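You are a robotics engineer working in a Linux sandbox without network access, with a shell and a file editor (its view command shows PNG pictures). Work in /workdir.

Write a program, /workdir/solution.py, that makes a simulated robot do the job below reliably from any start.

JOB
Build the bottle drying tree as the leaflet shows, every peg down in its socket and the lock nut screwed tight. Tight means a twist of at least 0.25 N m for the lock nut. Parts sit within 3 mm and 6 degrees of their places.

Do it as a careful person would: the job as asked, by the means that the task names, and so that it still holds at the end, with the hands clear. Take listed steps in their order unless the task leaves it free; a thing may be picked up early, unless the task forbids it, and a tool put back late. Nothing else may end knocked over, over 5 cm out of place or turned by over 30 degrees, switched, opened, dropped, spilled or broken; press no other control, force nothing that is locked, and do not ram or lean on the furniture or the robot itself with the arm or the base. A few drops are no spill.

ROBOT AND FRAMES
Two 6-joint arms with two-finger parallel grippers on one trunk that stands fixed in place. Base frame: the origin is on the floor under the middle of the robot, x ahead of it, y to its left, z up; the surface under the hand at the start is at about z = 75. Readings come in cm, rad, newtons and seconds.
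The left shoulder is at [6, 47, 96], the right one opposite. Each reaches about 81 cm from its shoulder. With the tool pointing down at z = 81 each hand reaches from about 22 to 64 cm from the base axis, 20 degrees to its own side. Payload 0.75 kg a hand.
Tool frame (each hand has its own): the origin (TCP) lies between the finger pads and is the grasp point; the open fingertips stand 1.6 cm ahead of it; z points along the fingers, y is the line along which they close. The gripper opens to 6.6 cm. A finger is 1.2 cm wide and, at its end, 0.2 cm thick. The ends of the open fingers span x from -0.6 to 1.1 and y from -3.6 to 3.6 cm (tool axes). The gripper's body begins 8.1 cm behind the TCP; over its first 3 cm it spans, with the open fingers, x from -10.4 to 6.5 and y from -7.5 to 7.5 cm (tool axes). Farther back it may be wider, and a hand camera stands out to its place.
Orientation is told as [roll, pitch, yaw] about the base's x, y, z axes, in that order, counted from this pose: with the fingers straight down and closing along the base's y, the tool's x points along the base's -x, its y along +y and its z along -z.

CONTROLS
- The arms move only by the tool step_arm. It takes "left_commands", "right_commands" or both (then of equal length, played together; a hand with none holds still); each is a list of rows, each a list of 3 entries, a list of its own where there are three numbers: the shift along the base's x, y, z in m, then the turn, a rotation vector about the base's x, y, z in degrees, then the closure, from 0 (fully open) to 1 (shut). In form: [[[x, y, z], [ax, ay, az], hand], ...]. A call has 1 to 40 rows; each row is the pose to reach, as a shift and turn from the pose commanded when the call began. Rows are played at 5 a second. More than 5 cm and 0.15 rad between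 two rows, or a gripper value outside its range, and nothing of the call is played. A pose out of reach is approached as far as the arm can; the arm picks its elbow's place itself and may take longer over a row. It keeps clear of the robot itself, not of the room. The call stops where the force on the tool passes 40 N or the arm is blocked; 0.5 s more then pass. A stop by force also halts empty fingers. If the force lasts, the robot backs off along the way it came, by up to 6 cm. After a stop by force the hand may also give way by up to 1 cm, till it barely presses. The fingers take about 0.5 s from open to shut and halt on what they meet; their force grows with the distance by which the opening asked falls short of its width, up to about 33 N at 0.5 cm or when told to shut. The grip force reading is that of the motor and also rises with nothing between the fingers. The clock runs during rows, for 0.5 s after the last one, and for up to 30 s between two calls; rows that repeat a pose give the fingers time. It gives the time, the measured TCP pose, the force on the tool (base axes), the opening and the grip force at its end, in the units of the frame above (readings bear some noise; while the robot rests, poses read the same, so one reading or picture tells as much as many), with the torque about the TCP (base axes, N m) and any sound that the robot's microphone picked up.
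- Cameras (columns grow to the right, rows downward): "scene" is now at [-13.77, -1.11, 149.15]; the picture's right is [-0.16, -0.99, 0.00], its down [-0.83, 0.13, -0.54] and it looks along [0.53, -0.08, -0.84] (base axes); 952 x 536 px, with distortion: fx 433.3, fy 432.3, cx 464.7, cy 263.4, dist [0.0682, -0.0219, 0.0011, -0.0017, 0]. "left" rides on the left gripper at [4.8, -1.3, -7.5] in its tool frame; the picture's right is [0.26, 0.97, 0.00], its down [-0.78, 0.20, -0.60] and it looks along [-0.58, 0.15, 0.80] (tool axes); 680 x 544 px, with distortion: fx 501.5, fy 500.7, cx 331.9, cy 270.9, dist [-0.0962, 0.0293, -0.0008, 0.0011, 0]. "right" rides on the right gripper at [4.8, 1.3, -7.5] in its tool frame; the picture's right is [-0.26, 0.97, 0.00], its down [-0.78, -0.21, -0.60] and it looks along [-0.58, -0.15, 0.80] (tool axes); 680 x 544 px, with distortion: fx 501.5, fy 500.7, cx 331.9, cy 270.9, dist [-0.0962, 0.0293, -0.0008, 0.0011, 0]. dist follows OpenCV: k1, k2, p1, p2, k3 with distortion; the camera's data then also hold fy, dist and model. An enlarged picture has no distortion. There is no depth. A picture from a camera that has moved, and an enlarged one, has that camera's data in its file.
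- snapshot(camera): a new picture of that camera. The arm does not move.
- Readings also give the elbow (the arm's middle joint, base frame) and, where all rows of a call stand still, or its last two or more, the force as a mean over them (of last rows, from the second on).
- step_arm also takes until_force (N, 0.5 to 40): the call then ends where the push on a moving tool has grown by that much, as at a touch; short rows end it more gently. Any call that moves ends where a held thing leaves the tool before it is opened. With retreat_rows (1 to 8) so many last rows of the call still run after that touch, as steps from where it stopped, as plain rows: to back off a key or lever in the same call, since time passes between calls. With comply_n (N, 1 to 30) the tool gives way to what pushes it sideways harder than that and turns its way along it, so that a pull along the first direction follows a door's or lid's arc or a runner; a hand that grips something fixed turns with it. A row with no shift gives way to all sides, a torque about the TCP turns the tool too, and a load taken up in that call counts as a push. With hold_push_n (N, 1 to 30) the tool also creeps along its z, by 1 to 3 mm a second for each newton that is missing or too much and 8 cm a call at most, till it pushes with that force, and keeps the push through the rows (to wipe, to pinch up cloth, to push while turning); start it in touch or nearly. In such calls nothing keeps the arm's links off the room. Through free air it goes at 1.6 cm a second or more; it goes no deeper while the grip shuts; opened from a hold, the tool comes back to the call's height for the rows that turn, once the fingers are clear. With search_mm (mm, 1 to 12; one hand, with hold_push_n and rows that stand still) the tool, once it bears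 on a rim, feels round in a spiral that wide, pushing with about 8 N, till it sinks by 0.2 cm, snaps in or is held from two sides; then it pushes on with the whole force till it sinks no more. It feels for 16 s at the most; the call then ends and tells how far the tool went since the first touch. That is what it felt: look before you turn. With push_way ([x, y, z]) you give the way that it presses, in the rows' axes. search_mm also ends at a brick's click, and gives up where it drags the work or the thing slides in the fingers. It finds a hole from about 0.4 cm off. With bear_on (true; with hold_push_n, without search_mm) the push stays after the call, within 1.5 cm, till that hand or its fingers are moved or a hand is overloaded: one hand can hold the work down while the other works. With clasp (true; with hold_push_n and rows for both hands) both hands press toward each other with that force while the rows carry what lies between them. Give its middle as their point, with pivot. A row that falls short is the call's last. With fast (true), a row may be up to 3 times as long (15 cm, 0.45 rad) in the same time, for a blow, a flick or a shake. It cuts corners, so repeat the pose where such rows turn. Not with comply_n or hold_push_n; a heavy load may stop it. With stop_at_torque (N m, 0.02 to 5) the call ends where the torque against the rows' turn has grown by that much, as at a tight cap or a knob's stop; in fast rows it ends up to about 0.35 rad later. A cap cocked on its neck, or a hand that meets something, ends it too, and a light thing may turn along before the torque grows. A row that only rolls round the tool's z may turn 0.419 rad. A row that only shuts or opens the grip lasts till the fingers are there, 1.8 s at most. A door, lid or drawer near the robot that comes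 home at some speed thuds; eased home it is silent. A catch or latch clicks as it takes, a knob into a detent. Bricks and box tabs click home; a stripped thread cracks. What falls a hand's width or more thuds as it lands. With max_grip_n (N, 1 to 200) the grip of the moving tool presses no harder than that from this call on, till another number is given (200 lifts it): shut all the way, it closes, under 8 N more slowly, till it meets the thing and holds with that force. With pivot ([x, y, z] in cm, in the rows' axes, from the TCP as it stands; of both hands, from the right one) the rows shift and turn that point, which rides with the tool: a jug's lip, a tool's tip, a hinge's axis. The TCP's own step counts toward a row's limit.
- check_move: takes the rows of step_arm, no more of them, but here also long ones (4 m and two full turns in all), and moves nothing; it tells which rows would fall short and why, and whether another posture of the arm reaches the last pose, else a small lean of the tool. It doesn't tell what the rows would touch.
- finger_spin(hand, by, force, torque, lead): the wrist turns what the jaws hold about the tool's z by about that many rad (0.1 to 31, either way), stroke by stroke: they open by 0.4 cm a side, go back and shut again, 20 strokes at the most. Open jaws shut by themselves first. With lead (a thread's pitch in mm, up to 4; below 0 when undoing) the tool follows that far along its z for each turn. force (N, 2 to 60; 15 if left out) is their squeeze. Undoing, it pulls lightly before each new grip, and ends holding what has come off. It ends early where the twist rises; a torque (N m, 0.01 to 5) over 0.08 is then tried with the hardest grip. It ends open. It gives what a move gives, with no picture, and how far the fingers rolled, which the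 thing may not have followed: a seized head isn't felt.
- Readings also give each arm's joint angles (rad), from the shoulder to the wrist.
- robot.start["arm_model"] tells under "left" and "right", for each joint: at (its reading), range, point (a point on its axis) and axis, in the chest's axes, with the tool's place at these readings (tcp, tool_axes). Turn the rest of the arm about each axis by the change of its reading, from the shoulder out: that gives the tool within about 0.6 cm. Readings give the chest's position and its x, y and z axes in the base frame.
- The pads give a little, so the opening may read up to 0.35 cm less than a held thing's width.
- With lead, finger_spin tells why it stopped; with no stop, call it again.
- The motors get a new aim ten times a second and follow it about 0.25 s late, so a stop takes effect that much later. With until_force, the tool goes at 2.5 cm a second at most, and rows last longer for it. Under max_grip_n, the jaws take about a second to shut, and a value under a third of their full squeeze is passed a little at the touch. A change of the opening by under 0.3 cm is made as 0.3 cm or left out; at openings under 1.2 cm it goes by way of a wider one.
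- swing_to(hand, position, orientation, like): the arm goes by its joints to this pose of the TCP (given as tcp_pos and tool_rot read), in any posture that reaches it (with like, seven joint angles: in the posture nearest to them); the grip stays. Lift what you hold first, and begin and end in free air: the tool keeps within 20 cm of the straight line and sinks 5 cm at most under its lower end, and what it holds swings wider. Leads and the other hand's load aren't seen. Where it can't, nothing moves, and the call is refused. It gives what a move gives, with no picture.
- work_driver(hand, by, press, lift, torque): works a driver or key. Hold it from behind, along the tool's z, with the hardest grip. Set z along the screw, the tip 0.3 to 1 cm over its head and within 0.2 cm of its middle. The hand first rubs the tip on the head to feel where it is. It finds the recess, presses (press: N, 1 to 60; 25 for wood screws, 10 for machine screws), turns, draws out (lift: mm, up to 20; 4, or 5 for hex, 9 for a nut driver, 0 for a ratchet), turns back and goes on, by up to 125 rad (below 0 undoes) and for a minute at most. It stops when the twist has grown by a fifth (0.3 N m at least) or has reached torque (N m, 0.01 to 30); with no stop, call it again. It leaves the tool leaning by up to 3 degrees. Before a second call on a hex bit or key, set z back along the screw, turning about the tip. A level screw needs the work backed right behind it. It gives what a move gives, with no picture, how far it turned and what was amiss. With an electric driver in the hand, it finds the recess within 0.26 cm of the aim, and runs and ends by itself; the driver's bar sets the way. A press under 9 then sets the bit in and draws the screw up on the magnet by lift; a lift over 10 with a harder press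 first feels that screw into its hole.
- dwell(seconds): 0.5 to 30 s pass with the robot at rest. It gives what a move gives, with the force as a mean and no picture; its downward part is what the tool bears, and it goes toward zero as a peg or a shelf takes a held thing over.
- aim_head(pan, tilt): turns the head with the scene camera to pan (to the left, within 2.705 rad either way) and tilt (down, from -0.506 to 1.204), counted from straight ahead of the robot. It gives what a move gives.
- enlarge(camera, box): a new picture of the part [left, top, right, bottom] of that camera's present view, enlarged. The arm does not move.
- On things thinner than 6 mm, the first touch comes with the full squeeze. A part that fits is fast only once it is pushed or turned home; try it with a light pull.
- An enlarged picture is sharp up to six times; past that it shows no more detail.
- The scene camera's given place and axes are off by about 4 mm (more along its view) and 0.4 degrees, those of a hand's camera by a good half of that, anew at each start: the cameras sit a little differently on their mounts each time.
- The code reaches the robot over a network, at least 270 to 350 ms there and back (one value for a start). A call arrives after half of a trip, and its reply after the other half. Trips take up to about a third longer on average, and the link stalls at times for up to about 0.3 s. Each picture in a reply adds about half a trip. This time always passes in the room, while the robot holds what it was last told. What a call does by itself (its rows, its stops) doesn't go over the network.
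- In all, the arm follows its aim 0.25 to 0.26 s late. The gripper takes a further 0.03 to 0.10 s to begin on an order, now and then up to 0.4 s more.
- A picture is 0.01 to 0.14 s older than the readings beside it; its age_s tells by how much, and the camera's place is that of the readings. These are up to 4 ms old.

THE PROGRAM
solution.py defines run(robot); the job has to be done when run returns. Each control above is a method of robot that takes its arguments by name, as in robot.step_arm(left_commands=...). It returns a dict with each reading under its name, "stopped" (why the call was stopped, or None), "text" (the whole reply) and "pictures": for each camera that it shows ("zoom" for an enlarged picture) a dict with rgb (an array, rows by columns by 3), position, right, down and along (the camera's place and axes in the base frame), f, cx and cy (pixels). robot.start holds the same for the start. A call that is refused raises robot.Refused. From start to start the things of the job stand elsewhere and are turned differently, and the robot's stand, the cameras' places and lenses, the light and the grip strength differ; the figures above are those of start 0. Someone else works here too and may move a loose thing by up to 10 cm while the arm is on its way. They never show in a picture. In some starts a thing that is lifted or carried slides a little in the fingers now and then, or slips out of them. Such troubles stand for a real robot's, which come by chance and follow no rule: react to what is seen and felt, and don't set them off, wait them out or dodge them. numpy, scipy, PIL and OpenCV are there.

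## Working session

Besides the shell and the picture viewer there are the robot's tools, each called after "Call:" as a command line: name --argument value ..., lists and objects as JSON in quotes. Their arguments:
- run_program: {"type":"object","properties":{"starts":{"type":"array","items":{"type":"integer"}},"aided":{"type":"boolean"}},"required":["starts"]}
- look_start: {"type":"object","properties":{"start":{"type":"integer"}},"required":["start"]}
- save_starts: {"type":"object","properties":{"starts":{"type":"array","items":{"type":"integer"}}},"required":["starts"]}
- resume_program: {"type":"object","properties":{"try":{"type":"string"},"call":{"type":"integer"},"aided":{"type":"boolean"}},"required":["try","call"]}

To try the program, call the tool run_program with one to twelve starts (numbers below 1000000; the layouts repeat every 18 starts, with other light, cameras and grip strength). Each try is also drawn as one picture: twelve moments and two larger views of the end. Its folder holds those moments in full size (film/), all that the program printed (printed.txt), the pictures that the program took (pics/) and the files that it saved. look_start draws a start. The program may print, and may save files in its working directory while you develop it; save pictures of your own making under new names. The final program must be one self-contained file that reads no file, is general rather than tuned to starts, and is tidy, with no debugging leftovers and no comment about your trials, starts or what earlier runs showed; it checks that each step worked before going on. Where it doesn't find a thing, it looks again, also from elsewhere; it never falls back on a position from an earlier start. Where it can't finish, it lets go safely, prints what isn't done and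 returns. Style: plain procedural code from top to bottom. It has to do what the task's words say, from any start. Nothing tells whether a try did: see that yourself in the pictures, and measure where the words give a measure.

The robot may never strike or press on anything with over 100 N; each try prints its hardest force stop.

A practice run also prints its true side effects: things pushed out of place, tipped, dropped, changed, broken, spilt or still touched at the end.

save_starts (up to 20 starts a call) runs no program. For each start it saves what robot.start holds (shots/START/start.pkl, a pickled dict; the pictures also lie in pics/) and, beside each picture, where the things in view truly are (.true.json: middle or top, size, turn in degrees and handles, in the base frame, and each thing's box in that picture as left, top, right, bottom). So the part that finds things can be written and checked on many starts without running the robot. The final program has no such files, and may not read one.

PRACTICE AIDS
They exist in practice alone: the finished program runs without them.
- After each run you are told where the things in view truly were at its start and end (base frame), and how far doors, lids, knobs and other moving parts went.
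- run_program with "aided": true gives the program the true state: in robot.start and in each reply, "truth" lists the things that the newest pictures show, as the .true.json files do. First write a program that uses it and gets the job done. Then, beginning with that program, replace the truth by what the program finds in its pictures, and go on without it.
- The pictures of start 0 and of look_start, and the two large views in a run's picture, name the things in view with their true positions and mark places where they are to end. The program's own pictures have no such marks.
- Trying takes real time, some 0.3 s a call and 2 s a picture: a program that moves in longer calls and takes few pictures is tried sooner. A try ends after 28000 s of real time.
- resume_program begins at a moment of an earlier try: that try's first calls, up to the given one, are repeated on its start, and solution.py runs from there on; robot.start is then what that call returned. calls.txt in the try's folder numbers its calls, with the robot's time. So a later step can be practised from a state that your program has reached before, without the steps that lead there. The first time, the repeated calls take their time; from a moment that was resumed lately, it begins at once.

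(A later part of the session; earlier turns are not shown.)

```bash
cd /workdir && grep -E "TRIAL|RAMP|REPLY|TROUBLE" runs/023_start*/log.txt | cut -c1-260 | head -150
```

```text
runs/023_start13/log.txt:[  157   391] TROUBLE the spacer ring does not go over the post
runs/023_start13/log.txt:[  322   748] RAMP 2 [-0.12 -0.09  0.06] [3.9, 3.2, -7.4] 0.9
runs/023_start13/log.txt:[  323   753] RAMP 4 [-0.09 -0.02  0.02] [10.6, 12.8, -0.3] 0.9
runs/023_start13/log.txt:[  324   758] RAMP 6 [0.   0.08 0.12] [10.5, 13.1, -7.1] 0.9
runs/023_start13/log.txt:[  326   762] RAMP 8 [-0.01  0.08  0.13] [5.4, 5.2, -12.3] 0.9
runs/023_start13/log.txt:[  327   765] RAMP 10 [-0.07  0.11  0.15] [-3.6, -3.0, -17.0] 0.9
runs/023_start13/log.txt:[  329   768] RAMP 12 [0.03 0.18 0.36] [4.9, 4.0, -12.8] 0.9
runs/023_start13/log.txt:[  330   772] RAMP 14 [0.04 0.18 0.46] [-0.8, -0.2, -17.9] 0.9
runs/023_start13/log.txt:[  332   775] RAMP 16 [0.09 0.17 0.58] [5.8, 7.2, -13.9] 0.9
runs/023_start13/log.txt:[  333   778] RAMP 18 [0.11 0.27 0.8 ] [0.0, 1.1, -19.7] 0.9
runs/023_start13/log.txt:[  335   786] RAMP down 0.8 [-0.09  0.    0.68] [0.2, -0.8, -14.1]
runs/023_start13/log.txt:[  337   789] RAMP down 0.6 [-0.08 -0.    0.7 ] [-0.9, -0.9, -13.7]
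runs/023_start13/log.txt:[  338   792] RAMP down 0.4 [-0.01  0.07  0.81] [1.1, 1.4, -9.8]
runs/023_start13/log.txt:[  340   795] RAMP down 0.2 [-0.12 -0.09  0.21] [6.9, 6.4, -7.5]
runs/023_start13/log.txt:[  341   798] RAMP down 0 [-0.06  0.02  0.28] [-0.5, -1.4, -11.2]
runs/023_start13/log.txt:[  345   805] RAMP free 2 [0.14 0.05 0.39] [13.0, 14.2, 0.6] 2.59
runs/023_start13/log.txt:[  347   808] RAMP free 4 [-0.01 -0.01  0.45] [7.5, 10.0, -3.0] 2.59
runs/023_start13/log.txt:[  348   810] RAMP free 6 [0.27 0.33 1.52] [7.9, 11.1, -0.8] 2.59
runs/023_start13/log.txt:[  349   811] RAMP free 8 [0.21 0.17 1.48] [13.5, 14.2, 0.5] 2.59
runs/023_start13/log.txt:[  351   813] RAMP free 10 [0.12 0.18 1.73] [10.2, 12.7, 0.1] 2.59
runs/023_start13/log.txt:[  354   824] TRIAL level 8.6 up 0 lift 0 asked 1 got 1.0 moved [0.06 0.1 ]
runs/023_start13/log.txt:[  381   880] TRIAL level 8.6 up 0.4 lift 6 asked 60 got 5.5 moved [-0.09 -0.07]
runs/023_start13/log.txt:[  413   936] TRIAL level 8.6 up 0.4 lift 9 asked -60 got -6.0 moved [-0.14 -0.11]
runs/023_start13/log.txt:[  441   988] TRIAL level 8.6 up 0.4 lift 12 asked 60 got 25.9 moved [ 0.04 -0.25]
runs/023_start2/log.txt:[  216   538] RAMP 2 [-0.03  0.01  0.01] [5.7, 5.8, -8.3] 0.88
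runs/023_start2/log.txt:[  217   546] RAMP 4 [-0.05  0.    0.01] [15.4, 18.0, -3.9] 0.88
runs/023_start2/log.txt:[  218   553] RAMP 6 [-0.07  0.01  0.  ] [5.4, 6.7, -9.4] 0.88
runs/023_start2/log.txt:[  220   558] RAMP 8 [-0.11 -0.    0.04] [-9.0, -10.5, -16.8] 0.88
runs/023_start2/log.txt:[  221   563] RAMP 10 [-0.1   0.04  0.16] [4.9, 7.0, -10.9] 0.88
runs/023_start2/log.txt:[  223   566] RAMP 12 [-0.05  0.1   0.22] [8.4, 10.8, -11.6] 0.88
runs/023_start2/log.txt:[  224   569] RAMP 14 [-0.04  0.09  0.43] [-4.4, -5.3, -19.1] 0.88
runs/023_start2/log.txt:[  226   573] RAMP 16 [0.02 0.09 0.54] [5.2, 7.0, -14.3] 0.88
runs/023_start2/log.txt:[  227   576] RAMP 18 [0.02 0.11 0.59] [10.8, 13.0, -12.0] 0.88
runs/023_start2/log.txt:[  230   585] RAMP down 0.8 [-0.23 -0.06  0.42] [-6.7, -8.4, -17.0]
runs/023_start2/log.txt:[  231   587] RAMP down 0.6 [-0.24 -0.05  0.43] [1.5, 1.5, -10.6]
runs/023_start2/log.txt:[  233   591] RAMP down 0.4 [-0.21  0.01  0.45] [8.7, 9.6, -7.3]
runs/023_start2/log.txt:[  234   597] RAMP down 0.2 [-0.3   0.05  0.11] [12.3, 13.8, -4.4]
runs/023_start2/log.txt:[  236   601] RAMP down 0 [-0.31  0.06  0.11] [-0.6, -1.5, -11.1]
runs/023_start2/log.txt:[  240   610] RAMP free 2 [-0.08 -0.01 -0.02] [-10.9, -8.7, -0.7] 2.58
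runs/023_start2/log.txt:[  242   611] RAMP free 4 [-0.04  0.02  0.6 ] [6.5, 7.4, -2.8] 2.58
runs/023_start2/log.txt:[  243   613] RAMP free 6 [0.01 0.05 0.99] [-0.1, 0.7, -8.1] 2.58
runs/023_start2/log.txt:[  245   616] RAMP free 8 [0.09 0.09 1.67] [10.6, 12.5, -0.5] 2.58
runs/023_start2/log.txt:[  246   619] RAMP free 10 [0.04 0.07 2.07] [7.4, 9.6, -2.9] 2.58
runs/023_start2/log.txt:[  249   632] TRIAL level 8.6 up 0 lift 0 asked 1 got 0.2 moved [-0.39  0.28]
runs/023_start2/log.txt:[  275   696] TRIAL level 8.6 up 0.4 lift 6 asked 60 got 2.9 moved [-0.12  0.04]
runs/023_start2/log.txt:[  304   759] TRIAL level 8.6 up 0.4 lift 9 asked -60 got -24.5 moved [-0.18  0.02]
runs/023_start2/log.txt:[  321   788]   REPLY stopped in row 8 (right hand): the force on the tool passed its limit at 40 N (the readings are from after the stop); the commanded pose is now the measured one ["right joints allow a turn about the tool's z of: [2
runs/023_start2/log.txt:[  323   788] TRIAL trouble the right arm was stopped: stopped in row 8 (right hand): the force on the tool passed its limit at 40 N (the readings are from after the stop); the commanded pose is now the measured one
runs/023_start3/log.txt:[   84   180] TROUBLE the spacer ring is not where it was
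runs/023_start3/log.txt:[  265   604] RAMP 2 [-0.03 -0.02  0.02] [-0.1, -1.6, -12.2] 0.89
runs/023_start3/log.txt:[  266   609] RAMP 4 [-0.06 -0.01  0.03] [-5.6, -6.0, -16.4] 0.89
runs/023_start3/log.txt:[  268   613] RAMP 6 [-0.06  0.02  0.08] [-3.8, -2.7, -13.8] 0.89
runs/023_start3/log.txt:[  269   617] RAMP 8 [-0.17  0.38  0.26] [1.8, 2.0, -11.2] 0.89
runs/023_start3/log.txt:[  271   620] RAMP 10 [-0.02  0.2   0.32] [-2.1, -1.7, -15.3] 0.89
runs/023_start3/log.txt:[  272   624] RAMP 12 [0.1  0.22 0.39] [4.9, 5.3, -13.9] 0.89
runs/023_start3/log.txt:[  274   628] RAMP 14 [0.14 0.19 0.44] [4.4, 4.7, -16.2] 0.89
runs/023_start3/log.txt:[  275   631] RAMP 16 [0.17 0.19 0.56] [1.2, -0.4, -19.0] 0.89
runs/023_start3/log.txt:[  277   634] RAMP 18 [0.15 0.42 0.71] [8.4, 8.8, -14.3] 0.89
runs/023_start3/log.txt:[  279   642] RAMP down 0.8 [-0.16 -0.07  0.58] [-6.3, -6.3, -18.0]
runs/023_start3/log.txt:[  281   646] RAMP down 0.6 [-0.12 -0.12  0.46] [6.6, 8.1, -7.1]
runs/023_start3/log.txt:[  282   648] RAMP down 0.4 [-0.23  0.09  0.38] [7.3, 7.3, -5.6]
runs/023_start3/log.txt:[  284   652] RAMP down 0.2 [0.02 0.02 0.45] [-1.3, 0.6, -10.5]
runs/023_start3/log.txt:[  285   657] RAMP down 0 [-0.2   0.13  0.11] [8.0, 7.0, -5.0]
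runs/023_start3/log.txt:[  290   666] RAMP free 2 [-0.03  0.15  0.52] [1.8, -0.6, -7.7] 2.59
runs/023_start3/log.txt:[  291   668] RAMP free 4 [0.12 0.   0.9 ] [-0.1, 1.3, -7.1] 2.59
runs/023_start3/log.txt:[  293   670] RAMP free 6 [0.12 0.06 0.98] [2.8, 3.2, -4.2] 2.59
runs/023_start3/log.txt:[  294   672] RAMP free 8 [0.07 0.14 1.13] [9.6, 9.2, 0.1] 2.59
runs/023_start3/log.txt:[  296   674] RAMP free 10 [ 0.25 -0.03  1.37] [9.9, 11.0, 0.1] 2.59
runs/023_start3/log.txt:[  299   686] TRIAL level 8.6 up 0 lift 0 asked 1 got 0.1 moved [-0.13  0.27]
runs/023_start3/log.txt:[  328   746] TRIAL level 8.6 up 0.4 lift 6 asked 60 got 7.2 moved [-0.16 -0.01]
runs/023_start3/log.txt:[  353   801] TRIAL level 8.6 up 0.4 lift 9 asked -60 got -17.0 moved [ 0.01 -0.06]
runs/023_start3/log.txt:[  381   858] TRIAL level 8.6 up 0.4 lift 12 asked 60 got 39.1 moved [ 0.19 -0.35]
runs/023_start3/log.txt:[  658  1501] RAMP 2 [-0.02 -0.01  0.02] [0.6, -0.5, -13.0] 0.89
runs/023_start3/log.txt:[  659  1507] RAMP 4 [-0.05  0.01  0.02] [3.6, 4.6, -11.4] 0.89
runs/023_start3/log.txt:[  661  1513] RAMP 6 [-0.03  0.03  0.04] [6.8, 6.9, -9.3] 0.89
runs/023_start3/log.txt:[  662  1519] RAMP 8 [-0.04  0.03  0.05] [-1.2, -0.7, -17.3] 0.89
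runs/023_start3/log.txt:[  664  1523] RAMP 10 [-0.02  0.02  0.09] [2.6, 1.2, -15.3] 0.89
runs/023_start3/log.txt:[  665  1528] RAMP 12 [-0.1   0.07  0.12] [1.4, -0.4, -19.0] 0.89
runs/023_start3/log.txt:[  667  1532] RAMP 14 [-0.03  0.18  0.25] [3.5, 3.7, -17.3] 0.89
runs/023_start3/log.txt:[  668  1536] RAMP 16 [-0.07  0.21  0.31] [2.0, 2.3, -19.0] 0.89
runs/023_start3/log.txt:[  670  1540] RAMP 18 [0.17 0.06 0.45] [6.0, 6.2, -16.8] 0.89
runs/023_start3/log.txt:[  672  1552] RAMP down 0.8 [-0.34 -0.06  0.26] [-4.2, -4.7, -18.1]
runs/023_start3/log.txt:[  674  1556] RAMP down 0.6 [-0.32 -0.02  0.35] [-3.8, -6.0, -17.1]
runs/023_start3/log.txt:[  675  1560] RAMP down 0.4 [-0.07 -0.    0.48] [2.2, 1.8, -13.9]
runs/023_start3/log.txt:[  677  1564] RAMP down 0.2 [-0.2   0.17  0.49] [3.0, 2.5, -10.0]
runs/023_start3/log.txt:[  678  1569] RAMP down 0 [-0.42  0.27  0.06] [9.1, 11.6, -4.2]
runs/023_start3/log.txt:[  682  1587] RAMP free 2 [-0.06 -0.05  0.03] [-9.0, -6.8, -1.3] 2.59
runs/023_start3/log.txt:[  684  1589] RAMP free 4 [0.15 0.08 1.03] [3.2, 4.0, -3.8] 2.6
runs/023_start3/log.txt:[  686  1591] RAMP free 6 [0.08 0.   1.06] [11.8, 11.6, 2.2] 2.6
runs/023_start3/log.txt:[  687  1593] RAMP free 8 [ 0.2  -0.05  1.49] [2.8, 2.8, -2.7] 2.6
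runs/023_start3/log.txt:[  688  1595] RAMP free 10 [0.14 0.09 1.57] [11.6, 11.5, 1.8] 2.6
runs/023_start3/log.txt:[  691  1609] TRIAL level 21.8 up 0 lift 0 asked 1 got 0.4 moved [-0.4   0.29]
runs/023_start3/log.txt:[  721  1686] TRIAL level 21.8 up 0.4 lift 9 asked -60 got -3.4 moved [ 0.02 -0.07]
runs/023_start3/log.txt:[  751  1771] TRIAL level 21.8 up 0.4 lift 13 asked 60 got 27.6 moved [ 0.28 -0.19]
runs/023_start9/log.txt:[  219   536] RAMP 2 [-0.07 -0.03  0.01] [2.3, 3.1, -10.4] 0.87
runs/023_start9/log.txt:[  220   544] RAMP 4 [-0.1  -0.02  0.02] [6.7, 9.2, -6.9] 0.87
runs/023_start9/log.txt:[  222   552] RAMP 6 [-0.12 -0.03  0.02] [6.5, 8.3, -8.5] 0.87
runs/023_start9/log.txt:[  223   557] RAMP 8 [-0.13 -0.07  0.03] [-6.5, -9.0, -19.0] 0.87
runs/023_start9/log.txt:[  225   561] RAMP 10 [-0.08 -0.09  0.14] [-0.9, -1.8, -15.2] 0.87
runs/023_start9/log.txt:[  226   565] RAMP 12 [-0.04 -0.05  0.22] [2.9, 4.3, -15.0] 0.87
runs/023_start9/log.txt:[  228   568] RAMP 14 [-0.12  0.02  0.31] [-3.9, -3.1, -19.3] 0.87
runs/023_start9/log.txt:[  229   571] RAMP 16 [-0.02  0.1   0.51] [4.8, 5.4, -17.0] 0.87
runs/023_start9/log.txt:[  231   574] RAMP 18 [0.02 0.1  0.62] [1.4, 0.9, -18.7] 0.87
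runs/023_start9/log.txt:[  233   583] RAMP down 0.8 [-0.24 -0.21  0.51] [-9.4, -12.4, -20.4]
runs/023_start9/log.txt:[  235   586] RAMP down 0.6 [-0.15 -0.1   0.66] [2.3, 2.6, -10.6]
runs/023_start9/log.txt:[  236   589] RAMP down 0.4 [-0.13 -0.03  0.71] [4.3, 4.6, -9.3]
runs/023_start9/log.txt:[  238   593] RAMP down 0.2 [-0.29 -0.06  0.34] [6.7, 7.0, -6.6]
runs/023_start9/log.txt:[  239   598] RAMP down 0 [-0.28 -0.05  0.36] [-10.2, -13.2, -17.1]
runs/023_start9/log.txt:[  243   605] RAMP free 2 [-0.03 -0.03  1.06] [13.0, 15.4, 2.2] 2.58
runs/023_start9/log.txt:[  245   607] RAMP free 4 [-0.1  -0.05  1.08] [-7.4, -8.9, -1.2] 2.58
runs/023_start9/log.txt:[  246   608] RAMP free 6 [-0.03  0.1   1.17] [-10.6, -12.0, -2.1] 2.58
runs/023_start9/log.txt:[  248   610] RAMP free 8 [0.17 0.23 1.88] [3.3, 3.8, -5.2] 2.58
runs/023_start9/log.txt:[  249   612] RAMP free 10 [0.15 0.16 2.27] [10.1, 12.0, -0.7] 2.58
runs/023_start9/log.txt:[  252   627] TRIAL level 8.6 up 0 lift 0 asked 1 got 0.3 moved [-0.23  0.05]
runs/023_start9/log.txt:[  280   692] TRIAL level 8.6 up 0.4 lift 6 asked 60 got 7.2 moved [-0.13 -0.08]
runs/023_start9/log.txt:[  302   732]   REPLY stopped in row 8 (right hand): the force on the tool passed its limit at 40 N (the readings are from after the stop); the commanded pose is now the measured one ["right joints allow a turn about the tool's z of: [4
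runs/023_start9/log.txt:[  304   732] TRIAL trouble the right arm was stopped: stopped in row 8 (right hand): the force on the tool passed its limit at 40 N (the readings are from after the stop); the commanded pose is now the measured one
runs/023_start9/log.txt:[  365   842] TRIAL level 8.6 up 0.4 lift 12 asked 60 got 58.6 moved [0.68 0.02]
runs/023_start9/log.txt:[  522  1179] TROUBLE the spacer ring is not where it was
runs/023_start9/log.txt:[  696  1592] RAMP 2 [-0.2  -0.05  0.49] [-19.2, -27.2, -20.1] 0.87
runs/023_start9/log.txt:[  697  1596] RAMP 4 [-0.18 -0.03  0.49] [-0.3, 2.4, -8.6] 0.87
runs/023_start9/log.txt:[  698  1600] RAMP 6 [-0.16  0.02  0.23] [4.7, 6.6, -7.9] 0.87
runs/023_start9/log.txt:[  700  1604] RAMP 8 [-0.09 -0.06  0.24] [3.0, 4.0, -9.7] 0.87
runs/023_start9/log.txt:[  701  1608] RAMP 10 [-0.05 -0.03  0.22] [6.7, 11.0, -9.2] 0.87
runs/023_start9/log.txt:[  703  1612] RAMP 12 [-0.01  0.04  0.25] [-1.2, -2.6, -16.2] 0.87
runs/023_start9/log.txt:[  704  1616] RAMP 14 [ 0.03 -0.05  0.29] [-0.7, -2.9, -16.4] 0.87
runs/023_start9/log.txt:[  706  1620] RAMP 16 [ 0.04 -0.02  0.46] [-0.3, -2.3, -16.0] 0.87
runs/023_start9/log.txt:[  707  1624] RAMP 18 [0.13 0.12 0.58] [13.1, 19.7, -9.3] 0.87
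runs/023_start9/log.txt:[  710  1633] RAMP down 0.8 [-0.07 -0.08  0.82] [-15.1, -20.9, -21.6]
runs/023_start9/log.txt:[  711  1638] RAMP down 0.6 [-0.03 -0.03  0.58] [8.4, 12.1, -5.5]
runs/023_start9/log.txt:[  713  1641] RAMP down 0.4 [-0.07 -0.04  0.35] [8.4, 11.7, -6.3]
runs/023_start9/log.txt:[  714  1646] RAMP down 0.2 [-0.06 -0.03  0.2 ] [8.5, 12.8, -4.9]
runs/023_start9/log.txt:[  716  1651] RAMP down 0 [-0.12  0.03  0.05] [8.2, 13.0, -4.1]
runs/023_start9/log.txt:[  720  1661] RAMP free 2 [0.19 0.05 0.7 ] [-4.4, -3.2, -6.7] 2.58
runs/023_start9/log.txt:[  721  1663] RAMP free 4 [0.13 0.01 0.75] [2.0, 1.4, -4.2] 2.58
runs/023_start9/log.txt:[  723  1665] RAMP free 6 [0.04 0.1  0.86] [10.8, 14.3, 0.3] 2.58
runs/023_start9/log.txt:[  724  1667] RAMP free 8 [0.12 0.04 1.33] [-3.4, -4.5, -8.3] 2.58
runs/023_start9/log.txt:[  726  1668] RAMP free 10 [0.32 0.01 1.52] [7.9, 12.8, -0.8] 2.58
runs/023_start9/log.txt:[  729  1682] TRIAL level 21.8 up 0 lift 0 asked 1 got 0.7 moved [-0.11  0.12]
runs/023_start9/log.txt:[  763  1765] TRIAL level 21.8 up 0.4 lift 9 asked -60 got -10.1 moved [-0.19  0.26]
runs/023_start9/log.txt:[  787  1820]   REPLY stopped in row 14 (right hand): the force on the tool passed its limit at 40 N (the readings are from after the stop); the commanded pose is now the measured one ["right joints allow a turn about the tool's z of: [
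runs/023_start9/log.txt:[  790  1820] TRIAL trouble the right arm was stopped: stopped in row 14 (right hand): the force on the tool passed its limit at 40 N (the readings are from after the stop); the commanded pose is now the measured one
```

```bash
cd /workdir && wc -l src/*.py w/debug.py && cat src/60_pegs.py && cat w/e13.py
```

```text
   77 src/00_head.py
  167 src/10_shapes.py
   67 src/15_arm_model.py
   75 src/18_belief.py
  257 src/20_vision.py
  253 src/25_finding.py
  151 src/30_motion.py
  138 src/35_planning.py
   91 src/40_steps.py
  213 src/50_handling.py
  158 src/60_pegs.py
  132 src/70_nut.py
   81 src/80_run.py
  100 w/debug.py
 1960 total


# ---------------------------------------------------------------- turning the base

STUD_OPENING, STUD_GRIP = 2.6, 21.95


def top_hub(job):
    hubs = [thing for thing in job["all"] if thing["placed"] and thing["kind"] in ("red", "green")]
    return max(hubs, key=lambda hub: pose_of(job, hub)[2, 3])


def plan_turn(job, arm, turn):
    """The grip on the stud from which the hand can swing the base round by that angle; None if there is none."""
    tree, pose, plans = group_of(job, job["base"]), on_post(job, 0), []
    pegs_only = surroundings(job, arm, [thing for thing in tree if thing["kind"] not in PEG_LENGTH])
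    beside = surroundings(job, arm, tree)
    toward = heading(pose[:3, 3] - shoulder(arm["hand"])) - heading(pose[:3, 0])
    for tilt, aside in itertools.product(np.arange(20, 66, 5) * DEG, np.arange(-20, 21, 10) * DEG):
        grip = grip_at(STUD_GRIP + 0.9 * np.cos(tilt) + 0.6 * np.sin(tilt), toward + aside - turn / 2, tilt)
        rating = min(merit(room, pose @ spin(Z * yaw) @ grip @ frame(-back * Z), STUD_OPENING, 0.4)
                     for room, yaw in ((pegs_only, 0), (beside, turn / 2 - aside), (beside, turn)) for back in (0, 5.5))
        plans.append((rating - abs(tilt - 0.6) - abs(aside), len(plans), grip))
    return max(plans)[2] if max(plans)[0] > (-2 if abs(turn) > 50 * DEG else -10) else None


def find_turn(job, start, turn):
    """Looks by how much of the angle the base has turned from its pose at the start."""
    base, view = job["base"], look(job, "left")
    yaws = np.linspace(0, turn, int(abs(turn) / (7 * DEG)) + 2)
    ways = [(start @ spin(Z * yaw), doubt([0.3, 0.3, 0.02], [0.1, 0.1, 3])) for yaw in yaws]
    fix(job, [view], base, job["board"], *best_of(job, view, base, job["board"], ways)[1:])
    check(observe(job, ["right", "scene"], [base, top_hub(job)], on_post(job, 10)[:3, 3], 16), "the base is not seen after its turn")


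def turn_base(job, turn):
    """Takes the base by its stud, lifts it a little and turns it, by as much of the angle as the arm can."""
    arm, base = job["arms"]["right"], job["base"]
    watch(job, job["arms"]["left"], on_post(job, stack_top(job) - 2)[:3, 3], 32)
    while (grip := plan_turn(job, arm, turn)) is None:
        turn /= 2
        check(abs(turn) > 10 * DEG, "the base is out of reach")
    approach(job, arm, base, grip, STUD_OPENING, ["right", "left"])
    set_grip(job, arm, 0)
    check(grips(arm, base), "the fingers have missed the stud")
    start, grip = on_post(job, 0), grip_of(job, arm, base)
    if DBG['ramp']:
        for f in range(2,19,2):
            bear(job, arm, [start @ frame(0.1*Z) @ grip]*2, f*Z, PAD); log('RAMP',f,(pose_of(job,arm)-start@grip)[:3,3],job['reply']['right_force'],arm['width'])
            if (pose_of(job,arm)-start@grip)[2,3]>1: break
        look(job,'left'); look(job,'scene',on_post(job,2)[:3,3],13)
        for h in (0.8,0.6,0.4,0.2,0):
            bear(job, arm, [start @ frame(h*Z) @ grip]*2, 5*Z, PAD); log('RAMP down',h,(pose_of(job,arm)-start@grip)[:3,3],job['reply']['right_force'])
        bear(job, arm, [start @ grip]*2, 0*Z, PAD); set_grip(job, arm, STUD_OPENING)
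        for f in range(2,11,2):
            bear(job, arm, [start @ frame(0.1*Z) @ grip]*2, f*Z, PAD); log('RAMP free',f,(pose_of(job,arm)-start@grip)[:3,3],job['reply']['right_force'],arm['width'])
        DBG['asked']=turn=0.01
    else:
        yaws = np.r_[0, 0, 0, 0, np.linspace(0, turn, int(abs(turn) / 0.06) + 2), [turn] * 5]
        lifts = np.r_[0.25, 0.5, 0.75, np.ones(len(yaws) - 7), 0.7, 0.4, 0.1, -0.1]
        poses = [start @ frame(DBG['up'] * lift * Z, rot(Z * yaw)) @ grip for yaw, lift in zip(yaws, lifts)]
        bear(job, arm, poses, np.outer(DBG['lift'] * lifts, Z), PAD)
        set_grip(job, arm, STUD_OPENING)
    go(job, arm, pose_of(job, arm) @ frame(-5 * Z))
    find_turn(job, start, turn)
    DBG['asked']=turn


# ---------------------------------------------------------------- pegs

PEG_DEPTH, PEG_OPENING = 2.3, 3.0


def in_socket(job, hub, index, height, yaw=0.0):
    """A peg's pose with its end this far out of the socket's mouth."""
    return pose_of(job, hub) @ socket_pose(hub["kind"], index) @ frame(height * Z, rot(Z * yaw))


def present_socket(job, hub):
    """Turns the base, if need be, till a free socket faces the left arm; gives that socket."""
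    filled = [peg["socket"] for peg in job["all"] if peg["parent"] is hub and peg["placed"]]
    for _ in range(5):
        facing = heading(shoulder("left") - on_post(job, 0)[:3, 3])
        turns = {index: wrap(facing - heading(in_socket(job, hub, index, 0)[:3, 2])) for index in range(4) if index not in filled}
        index = min(turns, key=lambda index: abs(turns[index]))
        if abs(turns[index]) < 15 * DEG:
            return index
        turn_base(job, turns[index])
    raise Trouble("the base does not turn")


def way_in(job, room, hub, index, grip):
    """The best turn of a peg in this grip about its own axis for going into the socket: a rating and the turn."""
    ways = []
    for yaw in np.arange(0, 360, 15) * DEG:
        tools = [in_socket(job, hub, index, height, yaw) @ grip for height in (-PEG_DEPTH, 2.5)]
        ways.append((min(merit(room, tool, PEG_OPENING) for tool in tools) - 0.5 * abs(tools[0][2, 1]), yaw))
    return max(ways)


def plan_peg(job, arm, kind, hub, index):
    """Chooses a peg and the grip on it."""
    room, plans = surroundings(job, arm), []
    for tilt in np.arange(0, 26, 5) * DEG:
        entry = way_in(job, room, hub, index, grip_at(PEG_LENGTH[kind] - 1.2, 0, tilt))[0]
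        for peg in job["things"]:
            if peg["kind"] == kind and not peg["placed"]:
                pose = pose_of(job, peg)
                for turn in np.arange(-40, 41, 20) * DEG:
                    azimuth = heading(pose[:3, 3] - shoulder(arm["hand"])) + turn - heading(pose[:3, 0])
                    grip = grip_at(PEG_LENGTH[kind] - 1.2, azimuth, tilt)
                    rating = min(merit(room, pose @ grip @ frame(-back * Z), PEG_OPENING) for back in (0, 5.5))
                    plans.append((rating + entry - 3 * tilt - 0.3 * abs(turn), len(plans), peg, grip))
    check(plans and max(plans)[0] > -20, f"no {NAME[kind]} is found within reach")
    return max(plans)[2:]


def put_peg(job, kind):
    arm, hub = job["arms"]["left"], top_hub(job)
    index = present_socket(job, hub)
    watch(job, job["arms"]["right"], in_socket(job, hub, index, 2)[:3, 3], 28)
    if held_by(job, arm) is None:
        pick(job, arm, *plan_peg(job, arm, kind, hub, index), PEG_OPENING)
    peg = held_by(job, arm)
    peg["socket"], yaw = index, way_in(job, surroundings(job, arm), hub, index, grip_of(job, arm, peg))[1]
    travel(job, arm, in_socket(job, hub, index, 2.0, yaw) @ grip_of(job, arm, peg))
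    for _ in range(3):
        for height in (1.0, 0.4):
            look_at_held(job, arm, peg)
            hover(job, arm, peg, in_socket(job, hub, index, height, yaw))
        go(job, arm, in_socket(job, hub, index, -1.2, yaw) @ grip_of(job, arm, peg), 0.35, free=False)
        if height_over(job, peg, in_socket(job, hub, index, 0)) < -0.65:
            return seat_peg(job, arm, peg, hub, yaw)
        go(job, arm, in_socket(job, hub, index, 2.0, yaw) @ grip_of(job, arm, peg), free=False)
        jostle(job, hub, 0.3, 3)
    raise Trouble("the peg does not go into its socket")


def seat_peg(job, arm, peg, hub, yaw):
    """Pushes the peg to the bottom of its socket, lets go and looks whether it is down."""
    index, grip = peg["socket"], grip_of(job, arm, peg)
    peg["haunts"].append(haunt(job, hub, in_socket(job, hub, index, -PEG_DEPTH, yaw), True))
    for attempt in range(3):
        if attempt:
            approach(job, arm, peg, grip, PEG_OPENING, ["left", "right"])
            shut_on(job, arm, peg)
        go(job, arm, in_socket(job, hub, index, -PEG_DEPTH - 0.15 - 0.4 * attempt, yaw) @ grip_of(job, arm, peg), 0.25, free=False)
        set_grip(job, arm, PEG_OPENING)
        attach(job, peg, hub, in_socket(job, hub, index, -PEG_DEPTH, yaw), doubt([0.03, 0.03, 0.5], [1.5, 1.5, 0.01]))
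        go(job, arm, pose_of(job, arm) @ frame(-4 * Z))
        jostle(job, hub)
        if not observe(job, ["left", "right"], [peg]):
            set_lost(job, peg, True)
            raise Trouble("the peg is not seen in its socket")
        if height_over(job, peg, in_socket(job, hub, index, -PEG_DEPTH)) < 0.25:
            peg["placed"] = True
            return
    raise Trouble("the peg does not go down in its socket")
def trial(job,sign,up,lift):
    DBG['up'],DBG['lift'],DBG['ramp']=up,lift,lift==0; a=on_post(job,0)
    try: turn_base(job,sign*60*DEG)
    except Trouble as e:
        log('TRIAL trouble',e); regain(job); return
    d=twist_to(a,on_post(job,0)); log('TRIAL','level %.1f'%stack_top(job),'up',up,'lift',lift,'asked %.0f got %.1f'%(DBG['asked']/DEG,d[5]/DEG),'moved',d[:2])
def run(robot):
    job=new_job(robot)
    def step(kind):
        for _ in range(3):
            n=progress(job)
            try: return put_sleeve(job,kind)
            except Trouble as e:
                log('TROUBLE',e); regain(job)
                if progress(job)>n: return
    survey(job)
    for arm in job['arms'].values(): calibrate(job,arm)
    step('ring'); step('red')
    for sign,up,lift in ((1,0,0),(1,0.4,6),(-1,0.4,9),(1,0.4,12)): trial(job,sign,up,lift)
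    if START in (3,9):
        for k in ('ring','green','ring','red'): step(k)
        for sign,up,lift in ((1,0,0),(-1,0.4,9),(1,0.4,13)): trial(job,sign,up,lift)
```

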